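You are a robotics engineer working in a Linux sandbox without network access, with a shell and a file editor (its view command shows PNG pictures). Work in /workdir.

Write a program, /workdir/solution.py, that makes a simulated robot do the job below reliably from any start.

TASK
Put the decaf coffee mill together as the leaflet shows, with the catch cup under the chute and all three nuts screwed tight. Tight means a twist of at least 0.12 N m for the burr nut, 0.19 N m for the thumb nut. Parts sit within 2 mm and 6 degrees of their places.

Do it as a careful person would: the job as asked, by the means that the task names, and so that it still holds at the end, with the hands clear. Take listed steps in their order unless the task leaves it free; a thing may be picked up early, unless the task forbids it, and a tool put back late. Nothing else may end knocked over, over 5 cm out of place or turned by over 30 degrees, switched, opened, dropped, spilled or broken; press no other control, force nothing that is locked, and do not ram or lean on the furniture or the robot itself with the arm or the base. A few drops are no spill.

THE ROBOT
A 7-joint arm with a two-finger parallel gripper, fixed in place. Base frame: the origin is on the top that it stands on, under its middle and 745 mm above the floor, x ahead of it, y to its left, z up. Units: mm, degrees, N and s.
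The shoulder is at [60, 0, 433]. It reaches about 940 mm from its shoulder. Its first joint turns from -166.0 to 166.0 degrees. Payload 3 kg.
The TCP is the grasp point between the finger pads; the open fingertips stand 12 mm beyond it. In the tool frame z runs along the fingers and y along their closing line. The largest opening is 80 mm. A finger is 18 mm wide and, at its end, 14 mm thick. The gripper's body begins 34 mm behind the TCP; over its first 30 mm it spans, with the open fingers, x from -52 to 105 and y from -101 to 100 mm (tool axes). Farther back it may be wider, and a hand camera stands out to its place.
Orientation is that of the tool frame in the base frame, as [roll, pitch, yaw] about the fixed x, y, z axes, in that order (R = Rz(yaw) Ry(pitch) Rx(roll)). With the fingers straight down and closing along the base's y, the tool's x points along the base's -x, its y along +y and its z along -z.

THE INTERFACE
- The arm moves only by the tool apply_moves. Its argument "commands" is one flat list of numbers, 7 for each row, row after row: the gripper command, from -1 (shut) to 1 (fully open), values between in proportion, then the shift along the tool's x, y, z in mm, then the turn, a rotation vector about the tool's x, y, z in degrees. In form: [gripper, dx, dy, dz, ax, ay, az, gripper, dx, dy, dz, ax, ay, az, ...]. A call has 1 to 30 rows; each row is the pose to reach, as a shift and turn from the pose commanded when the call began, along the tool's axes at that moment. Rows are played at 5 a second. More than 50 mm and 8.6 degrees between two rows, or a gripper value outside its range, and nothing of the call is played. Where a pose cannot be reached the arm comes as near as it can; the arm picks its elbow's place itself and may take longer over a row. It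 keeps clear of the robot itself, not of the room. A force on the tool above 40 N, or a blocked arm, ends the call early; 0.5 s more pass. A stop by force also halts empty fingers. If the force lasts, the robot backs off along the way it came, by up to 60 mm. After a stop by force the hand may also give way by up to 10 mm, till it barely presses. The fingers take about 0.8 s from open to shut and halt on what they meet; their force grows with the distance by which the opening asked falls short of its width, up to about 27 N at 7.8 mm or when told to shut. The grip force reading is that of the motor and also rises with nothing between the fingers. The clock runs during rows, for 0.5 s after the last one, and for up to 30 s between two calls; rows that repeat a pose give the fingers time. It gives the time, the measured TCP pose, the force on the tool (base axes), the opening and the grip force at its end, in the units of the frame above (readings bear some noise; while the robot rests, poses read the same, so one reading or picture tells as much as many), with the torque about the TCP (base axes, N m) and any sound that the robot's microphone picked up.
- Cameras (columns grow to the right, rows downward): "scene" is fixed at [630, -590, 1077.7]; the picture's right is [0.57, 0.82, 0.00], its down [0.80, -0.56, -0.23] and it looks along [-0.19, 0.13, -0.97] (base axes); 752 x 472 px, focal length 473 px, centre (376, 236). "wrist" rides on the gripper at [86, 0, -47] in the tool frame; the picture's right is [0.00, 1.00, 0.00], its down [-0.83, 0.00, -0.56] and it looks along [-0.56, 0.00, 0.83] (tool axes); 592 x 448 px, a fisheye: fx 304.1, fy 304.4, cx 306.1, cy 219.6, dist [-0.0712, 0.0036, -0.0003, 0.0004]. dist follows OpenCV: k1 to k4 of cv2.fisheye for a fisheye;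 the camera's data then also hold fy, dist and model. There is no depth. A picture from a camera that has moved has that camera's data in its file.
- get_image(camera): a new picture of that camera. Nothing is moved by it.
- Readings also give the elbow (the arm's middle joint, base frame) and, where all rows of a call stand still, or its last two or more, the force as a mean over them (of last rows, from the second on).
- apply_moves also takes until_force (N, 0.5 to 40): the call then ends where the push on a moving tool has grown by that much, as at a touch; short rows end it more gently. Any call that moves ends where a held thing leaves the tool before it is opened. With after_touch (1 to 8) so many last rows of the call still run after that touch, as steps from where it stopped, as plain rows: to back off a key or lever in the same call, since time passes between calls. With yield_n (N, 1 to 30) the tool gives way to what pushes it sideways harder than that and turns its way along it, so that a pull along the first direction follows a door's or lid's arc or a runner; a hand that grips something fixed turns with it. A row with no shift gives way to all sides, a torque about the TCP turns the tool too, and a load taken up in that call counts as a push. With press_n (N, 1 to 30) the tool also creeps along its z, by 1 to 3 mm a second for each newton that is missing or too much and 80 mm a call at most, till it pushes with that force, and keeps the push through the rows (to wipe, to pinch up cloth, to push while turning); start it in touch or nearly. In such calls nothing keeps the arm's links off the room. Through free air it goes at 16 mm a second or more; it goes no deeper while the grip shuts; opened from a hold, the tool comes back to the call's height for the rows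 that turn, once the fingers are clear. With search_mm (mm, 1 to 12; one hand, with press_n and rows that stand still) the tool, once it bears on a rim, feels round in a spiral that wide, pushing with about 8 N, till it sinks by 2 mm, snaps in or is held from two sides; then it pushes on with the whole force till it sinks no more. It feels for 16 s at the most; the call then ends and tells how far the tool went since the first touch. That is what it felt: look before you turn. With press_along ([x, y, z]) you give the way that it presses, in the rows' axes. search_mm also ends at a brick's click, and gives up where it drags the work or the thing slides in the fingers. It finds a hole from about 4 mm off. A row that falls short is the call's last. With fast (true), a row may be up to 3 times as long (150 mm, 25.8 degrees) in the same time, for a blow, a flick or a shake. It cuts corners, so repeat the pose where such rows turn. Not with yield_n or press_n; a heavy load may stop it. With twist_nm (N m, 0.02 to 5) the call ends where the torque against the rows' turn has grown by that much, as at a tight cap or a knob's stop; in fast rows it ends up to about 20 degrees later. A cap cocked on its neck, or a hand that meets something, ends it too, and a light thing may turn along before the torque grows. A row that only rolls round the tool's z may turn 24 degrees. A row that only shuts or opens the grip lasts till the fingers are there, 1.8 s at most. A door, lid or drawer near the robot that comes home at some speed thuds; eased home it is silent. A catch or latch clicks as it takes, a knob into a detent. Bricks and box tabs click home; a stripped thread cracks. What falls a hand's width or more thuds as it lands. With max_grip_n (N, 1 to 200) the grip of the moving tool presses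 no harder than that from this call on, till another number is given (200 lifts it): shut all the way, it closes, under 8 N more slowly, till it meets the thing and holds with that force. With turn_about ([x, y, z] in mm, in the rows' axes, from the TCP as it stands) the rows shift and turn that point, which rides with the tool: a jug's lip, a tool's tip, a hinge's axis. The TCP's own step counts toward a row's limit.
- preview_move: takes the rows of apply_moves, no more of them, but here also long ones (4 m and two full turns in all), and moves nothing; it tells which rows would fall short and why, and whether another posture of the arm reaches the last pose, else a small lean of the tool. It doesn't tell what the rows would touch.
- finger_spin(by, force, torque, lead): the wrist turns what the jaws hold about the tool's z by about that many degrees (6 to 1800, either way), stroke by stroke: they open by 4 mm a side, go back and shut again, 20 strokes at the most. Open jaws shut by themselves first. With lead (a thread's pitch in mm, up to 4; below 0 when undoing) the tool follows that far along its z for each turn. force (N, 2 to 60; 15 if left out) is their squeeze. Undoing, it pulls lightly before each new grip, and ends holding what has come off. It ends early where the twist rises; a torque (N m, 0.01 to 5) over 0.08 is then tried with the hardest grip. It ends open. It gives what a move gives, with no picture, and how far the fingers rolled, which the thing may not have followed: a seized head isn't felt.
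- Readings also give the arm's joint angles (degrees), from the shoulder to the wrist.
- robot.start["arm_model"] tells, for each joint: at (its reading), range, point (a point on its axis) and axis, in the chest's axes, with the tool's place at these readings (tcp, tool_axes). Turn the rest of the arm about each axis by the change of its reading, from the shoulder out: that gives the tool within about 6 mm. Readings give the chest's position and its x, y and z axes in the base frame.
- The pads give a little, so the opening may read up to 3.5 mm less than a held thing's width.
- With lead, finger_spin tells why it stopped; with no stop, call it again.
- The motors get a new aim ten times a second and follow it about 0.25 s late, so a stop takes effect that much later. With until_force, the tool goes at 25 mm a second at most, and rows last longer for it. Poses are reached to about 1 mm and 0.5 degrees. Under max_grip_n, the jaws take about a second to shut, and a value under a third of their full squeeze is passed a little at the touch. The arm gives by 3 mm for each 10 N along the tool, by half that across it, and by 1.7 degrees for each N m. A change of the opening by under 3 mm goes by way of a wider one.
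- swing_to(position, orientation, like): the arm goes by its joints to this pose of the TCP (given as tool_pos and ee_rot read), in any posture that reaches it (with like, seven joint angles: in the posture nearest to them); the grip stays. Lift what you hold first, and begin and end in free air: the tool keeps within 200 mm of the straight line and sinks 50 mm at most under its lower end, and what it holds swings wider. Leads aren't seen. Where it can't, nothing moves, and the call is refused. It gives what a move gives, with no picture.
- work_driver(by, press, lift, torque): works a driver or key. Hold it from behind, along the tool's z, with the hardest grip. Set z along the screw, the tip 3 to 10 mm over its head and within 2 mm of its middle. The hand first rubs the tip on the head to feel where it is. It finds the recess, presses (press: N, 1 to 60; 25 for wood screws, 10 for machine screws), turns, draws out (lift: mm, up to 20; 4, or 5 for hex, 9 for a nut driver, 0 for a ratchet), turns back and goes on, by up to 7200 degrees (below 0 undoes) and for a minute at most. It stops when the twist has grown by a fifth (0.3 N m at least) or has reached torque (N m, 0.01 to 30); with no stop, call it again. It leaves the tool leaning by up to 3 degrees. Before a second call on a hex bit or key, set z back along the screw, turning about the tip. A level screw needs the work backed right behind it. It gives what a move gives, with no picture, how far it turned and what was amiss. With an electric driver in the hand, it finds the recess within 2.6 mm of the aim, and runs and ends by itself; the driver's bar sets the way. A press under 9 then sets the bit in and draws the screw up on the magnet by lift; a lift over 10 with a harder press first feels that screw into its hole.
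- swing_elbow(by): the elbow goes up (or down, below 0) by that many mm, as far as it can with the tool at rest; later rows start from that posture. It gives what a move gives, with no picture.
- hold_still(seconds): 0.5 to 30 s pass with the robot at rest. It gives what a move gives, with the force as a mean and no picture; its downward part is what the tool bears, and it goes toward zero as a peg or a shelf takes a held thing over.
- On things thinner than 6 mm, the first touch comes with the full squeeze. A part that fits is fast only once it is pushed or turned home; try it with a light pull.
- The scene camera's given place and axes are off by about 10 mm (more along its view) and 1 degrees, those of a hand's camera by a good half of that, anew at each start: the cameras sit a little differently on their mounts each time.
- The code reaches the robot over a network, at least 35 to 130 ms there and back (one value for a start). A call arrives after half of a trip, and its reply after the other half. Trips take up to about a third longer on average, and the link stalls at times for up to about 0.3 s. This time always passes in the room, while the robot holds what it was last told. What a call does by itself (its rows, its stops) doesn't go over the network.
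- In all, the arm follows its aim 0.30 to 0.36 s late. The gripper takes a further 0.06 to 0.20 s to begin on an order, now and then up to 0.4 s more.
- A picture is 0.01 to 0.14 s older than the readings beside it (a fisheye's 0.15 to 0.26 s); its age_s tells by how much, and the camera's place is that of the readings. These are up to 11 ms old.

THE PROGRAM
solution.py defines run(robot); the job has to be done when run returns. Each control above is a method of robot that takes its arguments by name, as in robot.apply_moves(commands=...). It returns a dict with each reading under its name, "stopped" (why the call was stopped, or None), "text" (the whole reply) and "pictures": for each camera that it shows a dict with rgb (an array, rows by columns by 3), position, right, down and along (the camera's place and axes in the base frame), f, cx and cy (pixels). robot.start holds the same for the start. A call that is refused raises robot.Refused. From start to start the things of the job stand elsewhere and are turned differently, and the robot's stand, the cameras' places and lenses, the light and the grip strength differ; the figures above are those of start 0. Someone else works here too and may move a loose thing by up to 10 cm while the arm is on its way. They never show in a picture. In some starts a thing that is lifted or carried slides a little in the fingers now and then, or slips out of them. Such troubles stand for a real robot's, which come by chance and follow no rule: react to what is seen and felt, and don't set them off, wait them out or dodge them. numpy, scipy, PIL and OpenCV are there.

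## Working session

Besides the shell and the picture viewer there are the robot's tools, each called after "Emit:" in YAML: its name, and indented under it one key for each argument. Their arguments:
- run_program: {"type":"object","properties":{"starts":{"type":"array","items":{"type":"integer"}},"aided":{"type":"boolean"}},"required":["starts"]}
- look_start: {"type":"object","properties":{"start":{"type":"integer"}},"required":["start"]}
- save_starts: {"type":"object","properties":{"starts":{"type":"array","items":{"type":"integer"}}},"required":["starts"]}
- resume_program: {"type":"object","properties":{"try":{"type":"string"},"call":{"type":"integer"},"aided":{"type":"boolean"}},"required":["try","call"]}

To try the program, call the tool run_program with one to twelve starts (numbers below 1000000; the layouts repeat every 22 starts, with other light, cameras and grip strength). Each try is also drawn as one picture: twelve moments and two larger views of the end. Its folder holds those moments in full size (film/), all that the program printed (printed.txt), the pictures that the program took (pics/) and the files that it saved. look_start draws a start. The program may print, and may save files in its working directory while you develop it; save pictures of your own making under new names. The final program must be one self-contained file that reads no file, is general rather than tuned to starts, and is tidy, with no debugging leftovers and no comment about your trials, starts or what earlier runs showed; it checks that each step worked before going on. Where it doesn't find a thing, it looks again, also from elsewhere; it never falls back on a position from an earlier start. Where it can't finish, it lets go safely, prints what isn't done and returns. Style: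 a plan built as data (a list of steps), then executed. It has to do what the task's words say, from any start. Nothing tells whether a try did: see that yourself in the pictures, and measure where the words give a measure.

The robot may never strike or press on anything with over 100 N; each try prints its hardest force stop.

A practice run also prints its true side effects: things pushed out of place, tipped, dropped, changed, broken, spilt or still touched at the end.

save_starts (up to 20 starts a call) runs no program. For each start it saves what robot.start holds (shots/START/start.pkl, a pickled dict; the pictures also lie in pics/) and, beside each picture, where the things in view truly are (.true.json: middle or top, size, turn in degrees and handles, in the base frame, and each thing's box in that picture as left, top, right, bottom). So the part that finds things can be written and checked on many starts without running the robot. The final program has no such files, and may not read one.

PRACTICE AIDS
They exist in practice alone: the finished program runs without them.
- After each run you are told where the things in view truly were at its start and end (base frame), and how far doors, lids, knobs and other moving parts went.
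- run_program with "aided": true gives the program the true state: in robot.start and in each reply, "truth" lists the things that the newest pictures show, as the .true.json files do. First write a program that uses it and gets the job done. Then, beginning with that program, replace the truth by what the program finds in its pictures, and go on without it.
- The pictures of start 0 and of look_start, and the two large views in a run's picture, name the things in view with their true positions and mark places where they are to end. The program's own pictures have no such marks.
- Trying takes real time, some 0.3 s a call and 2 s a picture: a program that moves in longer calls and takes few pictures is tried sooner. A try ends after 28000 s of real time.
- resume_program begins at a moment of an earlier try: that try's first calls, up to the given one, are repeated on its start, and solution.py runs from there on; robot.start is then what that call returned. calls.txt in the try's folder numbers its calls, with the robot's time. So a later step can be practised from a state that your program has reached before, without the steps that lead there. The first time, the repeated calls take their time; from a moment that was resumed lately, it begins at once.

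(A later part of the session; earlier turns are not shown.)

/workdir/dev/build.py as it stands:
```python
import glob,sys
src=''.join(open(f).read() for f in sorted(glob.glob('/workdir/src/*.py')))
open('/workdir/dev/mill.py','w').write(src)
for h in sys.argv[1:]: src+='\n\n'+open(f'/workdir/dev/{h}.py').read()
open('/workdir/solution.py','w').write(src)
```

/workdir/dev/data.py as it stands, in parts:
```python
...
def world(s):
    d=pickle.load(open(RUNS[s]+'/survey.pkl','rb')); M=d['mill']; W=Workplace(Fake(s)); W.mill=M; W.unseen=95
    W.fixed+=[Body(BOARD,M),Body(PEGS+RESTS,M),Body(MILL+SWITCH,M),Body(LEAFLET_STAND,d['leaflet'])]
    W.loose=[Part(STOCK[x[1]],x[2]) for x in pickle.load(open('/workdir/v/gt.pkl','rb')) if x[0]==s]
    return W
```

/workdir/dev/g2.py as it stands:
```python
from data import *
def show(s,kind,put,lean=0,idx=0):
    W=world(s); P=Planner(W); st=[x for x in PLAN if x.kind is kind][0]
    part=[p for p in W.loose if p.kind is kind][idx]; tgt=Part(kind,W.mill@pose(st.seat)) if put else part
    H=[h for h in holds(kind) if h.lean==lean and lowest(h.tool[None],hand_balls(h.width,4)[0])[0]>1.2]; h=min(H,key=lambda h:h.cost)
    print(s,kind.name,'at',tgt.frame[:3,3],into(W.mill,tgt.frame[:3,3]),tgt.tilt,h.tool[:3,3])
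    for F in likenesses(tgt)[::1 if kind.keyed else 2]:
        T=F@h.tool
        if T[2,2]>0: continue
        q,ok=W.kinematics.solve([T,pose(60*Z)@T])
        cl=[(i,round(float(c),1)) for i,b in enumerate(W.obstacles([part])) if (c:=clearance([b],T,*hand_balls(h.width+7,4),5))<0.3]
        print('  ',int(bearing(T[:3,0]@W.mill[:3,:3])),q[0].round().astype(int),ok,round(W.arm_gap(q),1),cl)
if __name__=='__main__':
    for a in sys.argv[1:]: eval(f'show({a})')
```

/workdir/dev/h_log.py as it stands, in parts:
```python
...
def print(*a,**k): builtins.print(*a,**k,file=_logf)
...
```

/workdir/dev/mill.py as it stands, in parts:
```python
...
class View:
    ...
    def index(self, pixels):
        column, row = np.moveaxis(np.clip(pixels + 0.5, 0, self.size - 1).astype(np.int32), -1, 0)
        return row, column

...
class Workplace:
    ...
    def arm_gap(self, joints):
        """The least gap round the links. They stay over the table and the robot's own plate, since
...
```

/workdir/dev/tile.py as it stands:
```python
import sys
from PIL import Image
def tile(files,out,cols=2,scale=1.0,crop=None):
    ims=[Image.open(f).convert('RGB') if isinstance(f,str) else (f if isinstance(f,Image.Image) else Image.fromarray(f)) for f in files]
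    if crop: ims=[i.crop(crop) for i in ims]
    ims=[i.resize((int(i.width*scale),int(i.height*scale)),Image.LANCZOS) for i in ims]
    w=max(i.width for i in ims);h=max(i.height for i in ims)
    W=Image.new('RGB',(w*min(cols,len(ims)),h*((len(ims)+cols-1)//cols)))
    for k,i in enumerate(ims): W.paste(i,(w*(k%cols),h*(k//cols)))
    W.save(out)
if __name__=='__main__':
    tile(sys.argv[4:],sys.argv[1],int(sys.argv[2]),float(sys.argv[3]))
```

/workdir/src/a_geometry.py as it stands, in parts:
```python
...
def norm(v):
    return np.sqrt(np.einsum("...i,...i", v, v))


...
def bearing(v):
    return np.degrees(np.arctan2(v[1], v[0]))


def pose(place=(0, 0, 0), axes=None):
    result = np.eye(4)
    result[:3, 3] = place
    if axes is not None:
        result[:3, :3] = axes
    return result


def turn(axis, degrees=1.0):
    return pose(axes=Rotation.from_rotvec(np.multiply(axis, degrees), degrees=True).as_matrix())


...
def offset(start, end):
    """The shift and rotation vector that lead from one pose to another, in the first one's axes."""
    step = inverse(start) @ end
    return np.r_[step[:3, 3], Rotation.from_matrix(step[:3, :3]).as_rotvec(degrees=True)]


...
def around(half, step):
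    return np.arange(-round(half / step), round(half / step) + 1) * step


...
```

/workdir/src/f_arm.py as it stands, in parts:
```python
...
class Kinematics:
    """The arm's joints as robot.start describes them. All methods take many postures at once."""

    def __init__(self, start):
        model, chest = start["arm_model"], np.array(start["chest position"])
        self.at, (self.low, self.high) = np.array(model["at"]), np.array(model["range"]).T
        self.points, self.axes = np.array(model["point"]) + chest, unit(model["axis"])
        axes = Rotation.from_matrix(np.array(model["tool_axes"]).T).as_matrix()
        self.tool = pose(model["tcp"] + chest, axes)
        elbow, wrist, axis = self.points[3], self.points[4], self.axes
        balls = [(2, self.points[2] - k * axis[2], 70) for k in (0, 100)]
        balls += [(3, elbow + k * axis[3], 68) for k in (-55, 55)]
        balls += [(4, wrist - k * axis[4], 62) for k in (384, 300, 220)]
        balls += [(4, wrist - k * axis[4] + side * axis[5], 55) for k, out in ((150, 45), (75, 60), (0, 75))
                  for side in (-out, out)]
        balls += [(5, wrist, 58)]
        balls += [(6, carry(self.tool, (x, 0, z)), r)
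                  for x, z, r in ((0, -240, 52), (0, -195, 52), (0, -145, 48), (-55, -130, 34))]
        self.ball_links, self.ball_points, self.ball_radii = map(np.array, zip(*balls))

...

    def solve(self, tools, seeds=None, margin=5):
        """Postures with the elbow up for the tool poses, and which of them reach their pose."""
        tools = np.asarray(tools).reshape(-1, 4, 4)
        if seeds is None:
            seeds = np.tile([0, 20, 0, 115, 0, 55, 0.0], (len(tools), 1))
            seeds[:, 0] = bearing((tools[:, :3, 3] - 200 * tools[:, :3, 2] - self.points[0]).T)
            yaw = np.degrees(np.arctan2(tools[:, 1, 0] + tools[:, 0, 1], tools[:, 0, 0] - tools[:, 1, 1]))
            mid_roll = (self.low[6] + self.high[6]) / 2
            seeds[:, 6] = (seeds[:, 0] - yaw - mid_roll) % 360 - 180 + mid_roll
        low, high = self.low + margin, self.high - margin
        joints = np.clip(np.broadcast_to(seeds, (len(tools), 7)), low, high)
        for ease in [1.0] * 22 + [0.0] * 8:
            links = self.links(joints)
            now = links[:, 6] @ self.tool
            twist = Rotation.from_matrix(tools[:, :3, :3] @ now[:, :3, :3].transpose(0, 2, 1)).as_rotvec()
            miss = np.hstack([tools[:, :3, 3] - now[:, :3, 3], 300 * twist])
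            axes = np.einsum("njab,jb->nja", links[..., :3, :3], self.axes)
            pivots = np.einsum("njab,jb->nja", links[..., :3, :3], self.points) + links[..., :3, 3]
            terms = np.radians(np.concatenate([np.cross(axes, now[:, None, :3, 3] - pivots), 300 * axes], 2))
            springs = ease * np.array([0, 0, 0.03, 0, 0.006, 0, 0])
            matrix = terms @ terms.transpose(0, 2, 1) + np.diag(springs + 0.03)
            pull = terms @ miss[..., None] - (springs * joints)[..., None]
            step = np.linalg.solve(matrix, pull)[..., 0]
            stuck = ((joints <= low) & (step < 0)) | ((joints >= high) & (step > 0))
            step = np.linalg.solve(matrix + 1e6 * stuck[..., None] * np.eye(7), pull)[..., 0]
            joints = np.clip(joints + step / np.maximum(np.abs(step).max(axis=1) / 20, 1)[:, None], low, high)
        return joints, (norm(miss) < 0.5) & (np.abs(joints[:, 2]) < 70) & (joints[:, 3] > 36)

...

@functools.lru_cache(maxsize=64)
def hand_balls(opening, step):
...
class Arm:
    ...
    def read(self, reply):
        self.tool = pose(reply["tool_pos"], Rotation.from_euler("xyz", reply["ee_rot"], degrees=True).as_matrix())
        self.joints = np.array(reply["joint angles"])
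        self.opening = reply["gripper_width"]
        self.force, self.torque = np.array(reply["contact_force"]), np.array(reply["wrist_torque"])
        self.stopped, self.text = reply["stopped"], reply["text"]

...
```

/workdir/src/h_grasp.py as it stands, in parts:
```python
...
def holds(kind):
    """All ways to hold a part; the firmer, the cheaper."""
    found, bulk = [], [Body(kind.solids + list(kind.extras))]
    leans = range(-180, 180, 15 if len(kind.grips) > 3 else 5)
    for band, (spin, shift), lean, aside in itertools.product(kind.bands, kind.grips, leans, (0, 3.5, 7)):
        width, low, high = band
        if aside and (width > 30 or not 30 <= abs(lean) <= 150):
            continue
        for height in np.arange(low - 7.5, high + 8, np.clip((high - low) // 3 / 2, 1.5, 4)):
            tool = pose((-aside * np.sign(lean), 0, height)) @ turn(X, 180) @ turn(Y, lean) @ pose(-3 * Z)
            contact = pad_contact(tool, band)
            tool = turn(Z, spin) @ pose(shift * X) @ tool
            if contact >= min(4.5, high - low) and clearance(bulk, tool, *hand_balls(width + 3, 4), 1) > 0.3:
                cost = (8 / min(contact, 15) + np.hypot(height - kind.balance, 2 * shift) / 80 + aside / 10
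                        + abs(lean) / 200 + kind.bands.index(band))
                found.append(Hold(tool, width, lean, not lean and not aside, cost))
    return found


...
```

View /workdir/v/a.png

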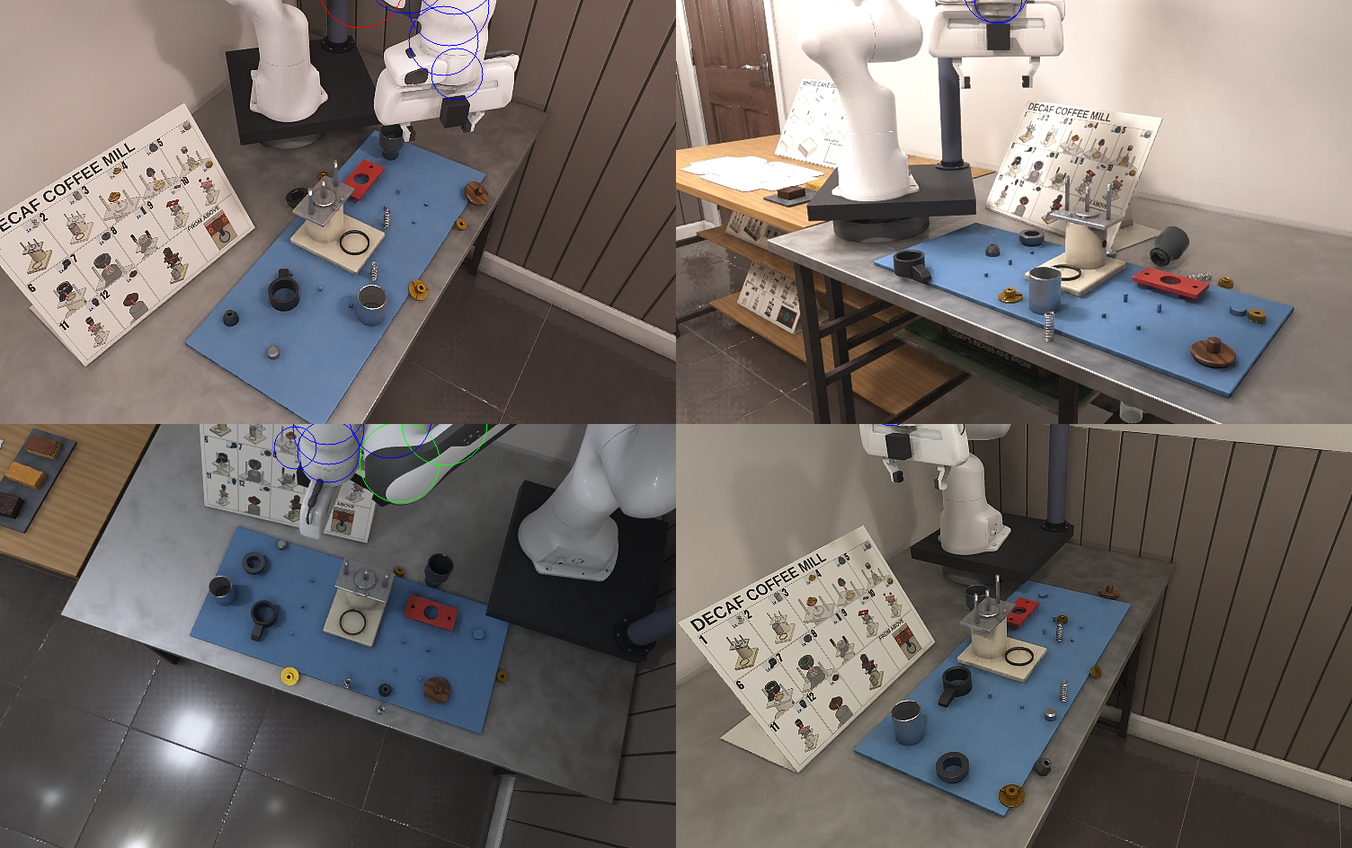

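```bash
cd /workdir; python3 - <<'E'
s=open('src/f_arm.py').read()
s=s.replace('''        balls += [(4, wrist - k * axis[4] + side * axis[5], 55) for k, out in ((150, 45), (75, 60), (0, 75))
                  for side in (-out, out)]
''','''        balls += [(4, wrist - k * axis[4] + out * axis[5], r) for k, out, r in ((160, 45, 50), (80, 75, 45), (0, 75, 55))]
''')
i=s.index("    def solve(");j=s.index("@functools.lru_cache(maxsize=64)")
s=s[:i]+'''    def seeds(self, tools):
        """Rough postures for the tool poses. Close to the shoulder, the wrist stands aside."""
        seeds = np.tile([0, 20, 0, 115, 0, 55, 0.0], (len(tools), 1))
        out = tools[:, :3, 3] - 210 * tools[:, :3, 2] - self.points[1]
        yaw = np.degrees(np.arctan2(tools[:, 1, 0] + tools[:, 0, 1], tools[:, 0, 0] - tools[:, 1, 1]))
        mid_roll = (self.low[6] + self.high[6]) / 2
        roll = (bearing(out.T) - yaw - mid_roll) % 360 - 180
        aside = np.sign(roll) * np.interp(norm(out), (230, 330, 380), (90, 40, 0))
        seeds[aside != 0] = 0, 10, 0, 160, 0, 15, 0
        seeds[:, 0], seeds[:, 4], seeds[:, 6] = bearing(out.T) + 0.25 * aside, aside, mid_roll + roll - 0.75 * aside
        return seeds

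    def solve(self, tools, seeds=None):
        """Postures with the elbow up for the tool poses, and which of them reach their pose."""
        tools = np.asarray(tools).reshape(-1, 4, 4)
        low, high = self.low + 4, self.high - 4
        joints = np.clip(self.seeds(tools) if seeds is None else np.tile(seeds, (len(tools), 1)), low, high)
        for ease in [1.0] * (16 if seeds is None else 6) + [0.0] * 5:
            links = self.links(joints)
            now = links[:, 6] @ self.tool
            twist = Rotation.from_matrix(tools[:, :3, :3] @ now[:, :3, :3].transpose(0, 2, 1)).as_rotvec()
            miss = np.hstack([tools[:, :3, 3] - now[:, :3, 3], 300 * twist])
            axes = np.einsum("njab,jb->nja", links[..., :3, :3], self.axes)
            pivots = np.einsum("njab,jb->nja", links[..., :3, :3], self.points) + links[..., :3, 3]
            terms = np.radians(np.concatenate([np.cross(axes, now[:, None, :3, 3] - pivots), 300 * axes], 2))
            cramped = joints - np.clip(joints, self.low + self.ROOM, self.high - self.ROOM)
            springs, stops = ease * np.array([0, 0, 0.03, 0, 0.004, 0, 0]), ease * np.array([1, 1, 1, 10, 1, 1, 1]) / 20
            matrix = terms @ terms.transpose(0, 2, 1) + (springs + stops * (cramped != 0) + 0.03)[..., None] * np.eye(7)
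            pull = terms @ miss[..., None] - (springs * joints + stops * cramped)[..., None]
            step = np.linalg.solve(matrix, pull)[..., 0]
            joints = np.clip(joints + step / np.maximum(np.abs(step).max(axis=1) / 20, 1)[:, None], low, high)
        return joints, (norm(miss) < 0.5) & (np.abs(joints[:, 2]) < 70) & (joints[:, 3] > 36)

    def strain(self, joints):
        """Grows as a posture nears the joints' ends or leans the elbow."""
        room = np.minimum(joints - self.low, self.high - joints) / (1.3 * self.ROOM)
        room[..., 3] = np.minimum(room[..., 3], (joints[..., 3] - 30) / 20)
        return np.sum(np.maximum(1 - room, 0) ** 2, axis=-1) + (joints[..., 2] / 40) ** 2 + (joints[..., 4] / 120) ** 2


'''+s[j:]
s=s.replace('''All methods take many postures at once."""
''','''All methods take many postures at once."""

    ROOM = np.array([15, 15, 15, 8, 15, 12, 18])     # how far the joints like to stay from their ends
''')
open('src/f_arm.py','w').write(s)
s=open('src/h_grasp.py').read()
s=s.replace("leans, (0, 3.5, 7)):","leans, around(7, 3.5)):").replace("if aside and (width > 30 or not 30 <= abs(lean) <= 150):","if aside and width > 30:")
s=s.replace("pose((-aside * np.sign(lean), 0, height))","pose((0.93 * aside, 0, height))").replace("+ aside / 10","+ (aside / 7) ** 2")
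open('src/h_grasp.py','w').write(s)
E
python3 dev/build.py; cd dev; python3 g2.py 8,THUMB_NUT,1 2>&1| head -5; python3 g1.py "[0,1,2,3,5,7,8,9]" 3 > /tmp/g1.txt 2>&1; cat /tmp/g1.txt
```

```text
8 thumb nut at [363.39 -17.14 174.  ] [-44.   0. 174.] 0.0 [ 0.   0.  14.5]
   0 [ -3  -5   0 170   0  12  42] [False False] 38 []
   29 [ -3  -5   0 170   0  12  12] [False False] 38 []
   59 [ -3  -5   0 170   0  12 -18] [False False] 38 []
   89 [ -3  -5   0 170   0  12 -48] [False False] 38 []
[721, 938, 3784, 4008, 2243, 904, 4267, 1471, 4624, 360, 1442] 13.298068284988403
1: [burr nut 0 park(5/0.5,5)->0/0 h0/0.7 pick0/0.0 put0/0.2 5s] [spring 0 NOROUTE NOROUTE h-5/0.7 pick-5/1.2 put-5/0.4 22s] [thumb nut 0 park(-15/0.6,-15)->0/0 h0/0.8 pick0/0.0 put0/0.5 12s] 90s
0: [cone burr 38 h10/1.7 pick48/1.2 put10/0.5 4s] [burr chamber 13 park(-2/0.0,-15)->0/0 h0/0.7 pick0/0.0 put0/0.6 19s] [ring burr 0 16s] [spring 0 19s] [thumb nut 0 NONE 7s] [hopper 0 NOROUTE h5/0.7 pick5/1.1 put5/0.0 6s] 99s
2: [sweeper wheel 0 h-10/1.9 pick-10/1.1 put-10/0.5 7s] [burr nut 0 park(0/0.2,0)->0/0 park(0/0.0,0)->0/0 park(0/0.0,0)->0/0 park(0/0.0,0)->0/0 12s] [ring burr 0 15s] [bridge plate 0 NONE 4s] [thumb nut 0 park(0/0.0,0)->0/0 park(0/0.0,0)->0/0 park(0/0.0,0)->0/0 park(0/0.0,0)->0/0 16s] 111s
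3: [burr nut 0 park(0/0.0,0)->0/0 park(0/0.0,0)->0/0 park(0/0.0,0)->0/0 park(0/0.0,0)->0/0 11s] [spring 90 h60/1.9 pick-30/0.4 put60/2.2 6s] [bridge plate 0 NONE 36s] [thumb nut 0 park(0/0.0,0)->0/0 park(0/0.0,0)->0/0 park(0/0.0,0)->0/0 park(0/0.0,0)->0/0 16s] 123s
7: [bridge plate 0 NONE 5s] [thumb nut 0 park(40/2.3,40)->0/0 h0/0.8 pick0/0.0 put0/0.5 10s] [thumb nut 28 NONE 7s] [hopper 8 NOROUTE h-10/0.7 pick-8/0.3 put-10/0.0 4s] 61s
5: [catch cup 90 park(5/0.0,5)->90/90 h-45/0.9 pick43/1.8 put-45/1.0 5s] [thumb nut 180 park(-30/0.4,50)->100/90 park(-5/0.0,-5)->90/90 park(-20/0.2,50)->20/0 h0/0.8 pick0/0.0 put0/0.5 36s] [thumb nut 0 park(0/0.0,0)->0/0 park(0/0.0,0)->0/0 park(0/0.0,0)->0/0 park(0/0.0,0)->0/0 14s] 105s
9: [spring 0 NOROUTE NOROUTE h-5/0.7 pick-5/0.5 put-5/0.4 18s] [thumb nut 0 park(10/0.3,10)->0/0 h0/0.8 pick0/0.0 put0/0.5 8s] [thumb nut 0 park(-20/0.4,-20)->0/0 h0/0.8 pick0/0.0 put0/0.5 7s] 72s
8: [sweeper wheel 0 h40/2.2 pick40/0.8 put40/1.3 11s] [cone burr 0 park(-25/0.6,-25)->0/0 park(0/0.0,0)->0/0 park(0/0.0,0)->0/0 park(0/0.0,0)->0/0 65s] [burr nut 0 park(0/1.0,0)->0/0 park(0/0.0,0)->0/0 park(0/0.0,0)->0/0 park(0/0.0,0)->0/0 13s] [burr chamber 0 h-15/1.2 pick-15/0.1 put-15/3.1 17s] [spring 0 h-10/0.8 pick-10/0.0 put-10/2.3 20s] [bridge plate 0 NONE 3s] [thumb nut 0 NONE 4s] [thumb nut 0 NONE 4s] 177s
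```

```bash
cd /workdir/dev; cat > g3.py <<'E'
from data import *
from scipy.optimize import least_squares
W=world(8); K=W.kinematics
print(K.low,K.high,K.at); print(K.points); print(K.tool[:3,3])
for r,z in ((235,190),(235,230),(272,190),(310,215)):
  T=pose((60+r,0,z))@turn(Y,180); q=np.array([0,0,0,168,0,12.]); print(r,z)
  for j7 in (0,-20,-40,-60,-80,-100,-120,-150,-180):
    best=None
    for q0 in (q,np.array([60,20,-40,165,70,10.])):
        s=least_squares(lambda x:np.r_[offset(K.tools(np.r_[x,j7])[0],T)*(1,1,1,5,5,5),1e-4*x[2]],q0)
        if best is None or s.cost<best.cost: best=s
    q=best.x; print('  ',j7,q.round(),round(best.cost,2), round(W.arm_gap(np.r_[q,j7])))
E
python3 g3.py
```

```text
[-164.  -99. -164.    6. -164.  -33. -209.] [164.  99. 164. 174. 164. 179. 119.] [ 13.14 -13.73 -29.33 148.34  -9.61  44.09  -8.59]
[[  60.2   -0.1  432.8]
 [  60.2   -0.1  432.8]
 [ -12.9  -17.2  739.8]
 [  64.4  -40.6  756.9]
 [ 384.3 -102.7  537.7]
 [ 384.3 -102.7  537.7]
 [ 471.3 -115.7  430.7]]
[ 471.4 -115.7  330.7]
235 190
   0 [  0. -15.   0. 185.   0.  11.] 0.0 35
   -20 [-13. -15.  26. 183.  33.  12.] 0.0 38
   -40 [-41. -23.  66. 180.  65.  23.] 0.0 38
   -60 [119.  42. -90. 177.  90.  43.] 261.58 38
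   -80 [110. -52. -95. 170.  90. -53.] 193.59 38
   -100 [109. -32. -94. 164. 111. -34.] 0.0 38
   -120 [-64.  18.  77. 160. 131. -24.] 0.0 38
   -150 [-42.  10.  50. 156. 156. -19.] 0.0 38
   -180 [  0.   8.  -0. 154. 180. -18.] 0.0 38
235 230
   0 [  0. -32.   0. 186.   0.  26.] 0.0 35
   -20 [-16. -34.  31. 184.  35.  30.] 0.0 38
   -40 [-40. -50.  67. 180.  68.  50.] 0.0 38
   -60 [119.  97. -91. 176.  90. 101.] 526.18 38
   -80 [107. -85. -89. 170.  90. -88.] 428.68 38
   -100 [ 99. -50. -83. 165. 109. -53.] 0.0 38
   -120 [ 95. -26. -81. 161. 130. -35.] 0.0 38
   -150 [ 93. -11. -85. 156. 156. -27.] 0.0 38
   -180 [  5.   0.  -5. 154. 180. -25.] 0.0 38
272 190
   0 [ -0.  -9.   0. 178.   0.  11.] 0.0 38
   -20 [-28. -11.  39. 177.  31.  13.] 0.0 38
   -40 [-56. -20.  76. 174.  61.  23.] 0.0 38
   -60 [112.  55. -86. 171.  90.  56.] 212.42 38
   -80 [-65.  47.  81. 165.  90. -48.] 504.65 38
   -100 [-69.  44.  82. 158. 105. -45.] 0.0 38
   -120 [-58.  23.  70. 154. 127. -28.] 0.0 38
   -150 [-34.  14.  42. 149. 155. -22.] 0.0 38
   -180 [  0.  12.  -0. 147. 180. -21.] 0.0 38
310 215
   0 [ -0. -11.   0. 172.   0.  19.] 0.0 38
   -20 [-38. -14.  47. 171.  30.  22.] 0.0 38
   -40 [-62. -30.  78. 168.  60.  34.] 0.0 38
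   -60 [108.  80. -89. 165.  90.  82.] 295.1 38
   -80 [-65.  56.  84. 161.  90. -60.] 1433.28 38
   -100 [-72.  86.  88. 152.  90. -86.] 0.7 38
   -120 [-64.  33.  77. 147. 124. -40.] 0.0 38
   -150 [-43.  17.  50. 142. 153. -30.] 0.0 38
   -180 [  0.  12.  -0. 140. 180. -28.] 0.0 38
```

```bash
cd /workdir && ls -la . src dev && wc -l src/*.py
```

```text
.:
total 112
drwxr-xr-x  9 agent agent  4096 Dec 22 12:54 .
drwxr-xr-x 22 root  root   4096 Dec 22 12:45 ..
drwxr-xr-x  2 agent agent  4096 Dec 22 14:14 dev
drwxr-xr-x  2 agent agent  4096 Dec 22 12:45 pics
drwxr-xr-x 30 agent agent  4096 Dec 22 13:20 runs
drwxr-xr-x 24 agent agent  4096 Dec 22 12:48 shots
-rw-r--r--  1 agent agent 73722 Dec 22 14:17 solution.py
drwxr-xr-x  2 agent agent  4096 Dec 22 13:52 src
drwxr-xr-x  3 agent agent  4096 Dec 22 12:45 start0
drwxr-xr-x  2 agent agent  4096 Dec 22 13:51 v

dev:
total 196
drwxr-xr-x 2 agent agent  4096 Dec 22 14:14 .
drwxr-xr-x 9 agent agent  4096 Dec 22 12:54 ..
-rw-r--r-- 1 agent agent   251 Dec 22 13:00 build.py
-rw-r--r-- 1 agent agent  2974 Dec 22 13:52 data.py
-rw-r--r-- 1 agent agent   757 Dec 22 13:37 f1.py
-rw-r--r-- 1 agent agent  1619 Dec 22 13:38 f2.py
-rw-r--r-- 1 agent agent  1137 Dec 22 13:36 f3.py
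-rw-r--r-- 1 agent agent  1463 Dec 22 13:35 f4.py
-rw-r--r-- 1 agent agent  1688 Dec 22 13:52 g1.py
-rw-r--r-- 1 agent agent   930 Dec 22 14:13 g2.py
-rw-r--r-- 1 agent agent   642 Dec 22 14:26 g3.py
-rw-r--r-- 1 agent agent  1277 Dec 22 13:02 h_log.py
-rw-r--r-- 1 agent agent  2216 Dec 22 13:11 h_low.py
-rw-r--r-- 1 agent agent   512 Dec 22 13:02 h_survey.py
-rw-r--r-- 1 agent agent   862 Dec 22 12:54 m1.py
-rw-r--r-- 1 agent agent   994 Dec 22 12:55 m2.py
-rw-r--r-- 1 agent agent  1748 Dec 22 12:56 m3.py
-rw-r--r-- 1 agent agent  2324 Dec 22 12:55 m4.py
-rw-r--r-- 1 agent agent   548 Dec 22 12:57 m5.py
-rw-r--r-- 1 agent agent   901 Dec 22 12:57 m6.py
-rw-r--r-- 1 agent agent  5378 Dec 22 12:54 meas.py
-rw-r--r-- 1 agent agent 73722 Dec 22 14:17 mill.py
-rw-r--r-- 1 agent agent  2045 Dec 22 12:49 mini.py
-rw-r--r-- 1 agent agent   376 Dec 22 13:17 p1.py
-rw-r--r-- 1 agent agent  2043 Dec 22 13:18 p2.py
-rw-r--r-- 1 agent agent  1231 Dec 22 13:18 p3.py
-rw-r--r-- 1 agent agent  1361 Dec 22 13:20 p4.py
-rw-r--r-- 1 agent agent   579 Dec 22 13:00 t1.py
-rw-r--r-- 1 agent agent   243 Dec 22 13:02 t2.py
-rw-r--r-- 1 agent agent   827 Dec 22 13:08 t3.py
-rw-r--r-- 1 agent agent   665 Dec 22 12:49 tile.py

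src:
total 96
drwxr-xr-x 2 agent agent  4096 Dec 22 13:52 .
drwxr-xr-x 9 agent agent  4096 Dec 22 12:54 ..
-rw-r--r-- 1 agent agent 11350 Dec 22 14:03 a_geometry.py
-rw-r--r-- 1 agent agent  2731 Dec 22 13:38 b_models.py
-rw-r--r-- 1 agent agent  3907 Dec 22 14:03 c_parts.py
-rw-r--r-- 1 agent agent 14970 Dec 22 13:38 d_sight.py
-rw-r--r-- 1 agent agent 11408 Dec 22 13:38 e_find.py
-rw-r--r-- 1 agent agent  8492 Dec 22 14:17 f_arm.py
-rw-r--r-- 1 agent agent  9960 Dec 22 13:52 g_cell.py
-rw-r--r-- 1 agent agent  9234 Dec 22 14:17 h_grasp.py
-rw-r--r-- 1 agent agent  1670 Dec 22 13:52 j_plan.py
  275 src/a_geometry.py
   54 src/b_models.py
   65 src/c_parts.py
  286 src/d_sight.py
  208 src/e_find.py
  166 src/f_arm.py
  187 src/g_cell.py
  184 src/h_grasp.py
   31 src/j_plan.py
 1456 total
```

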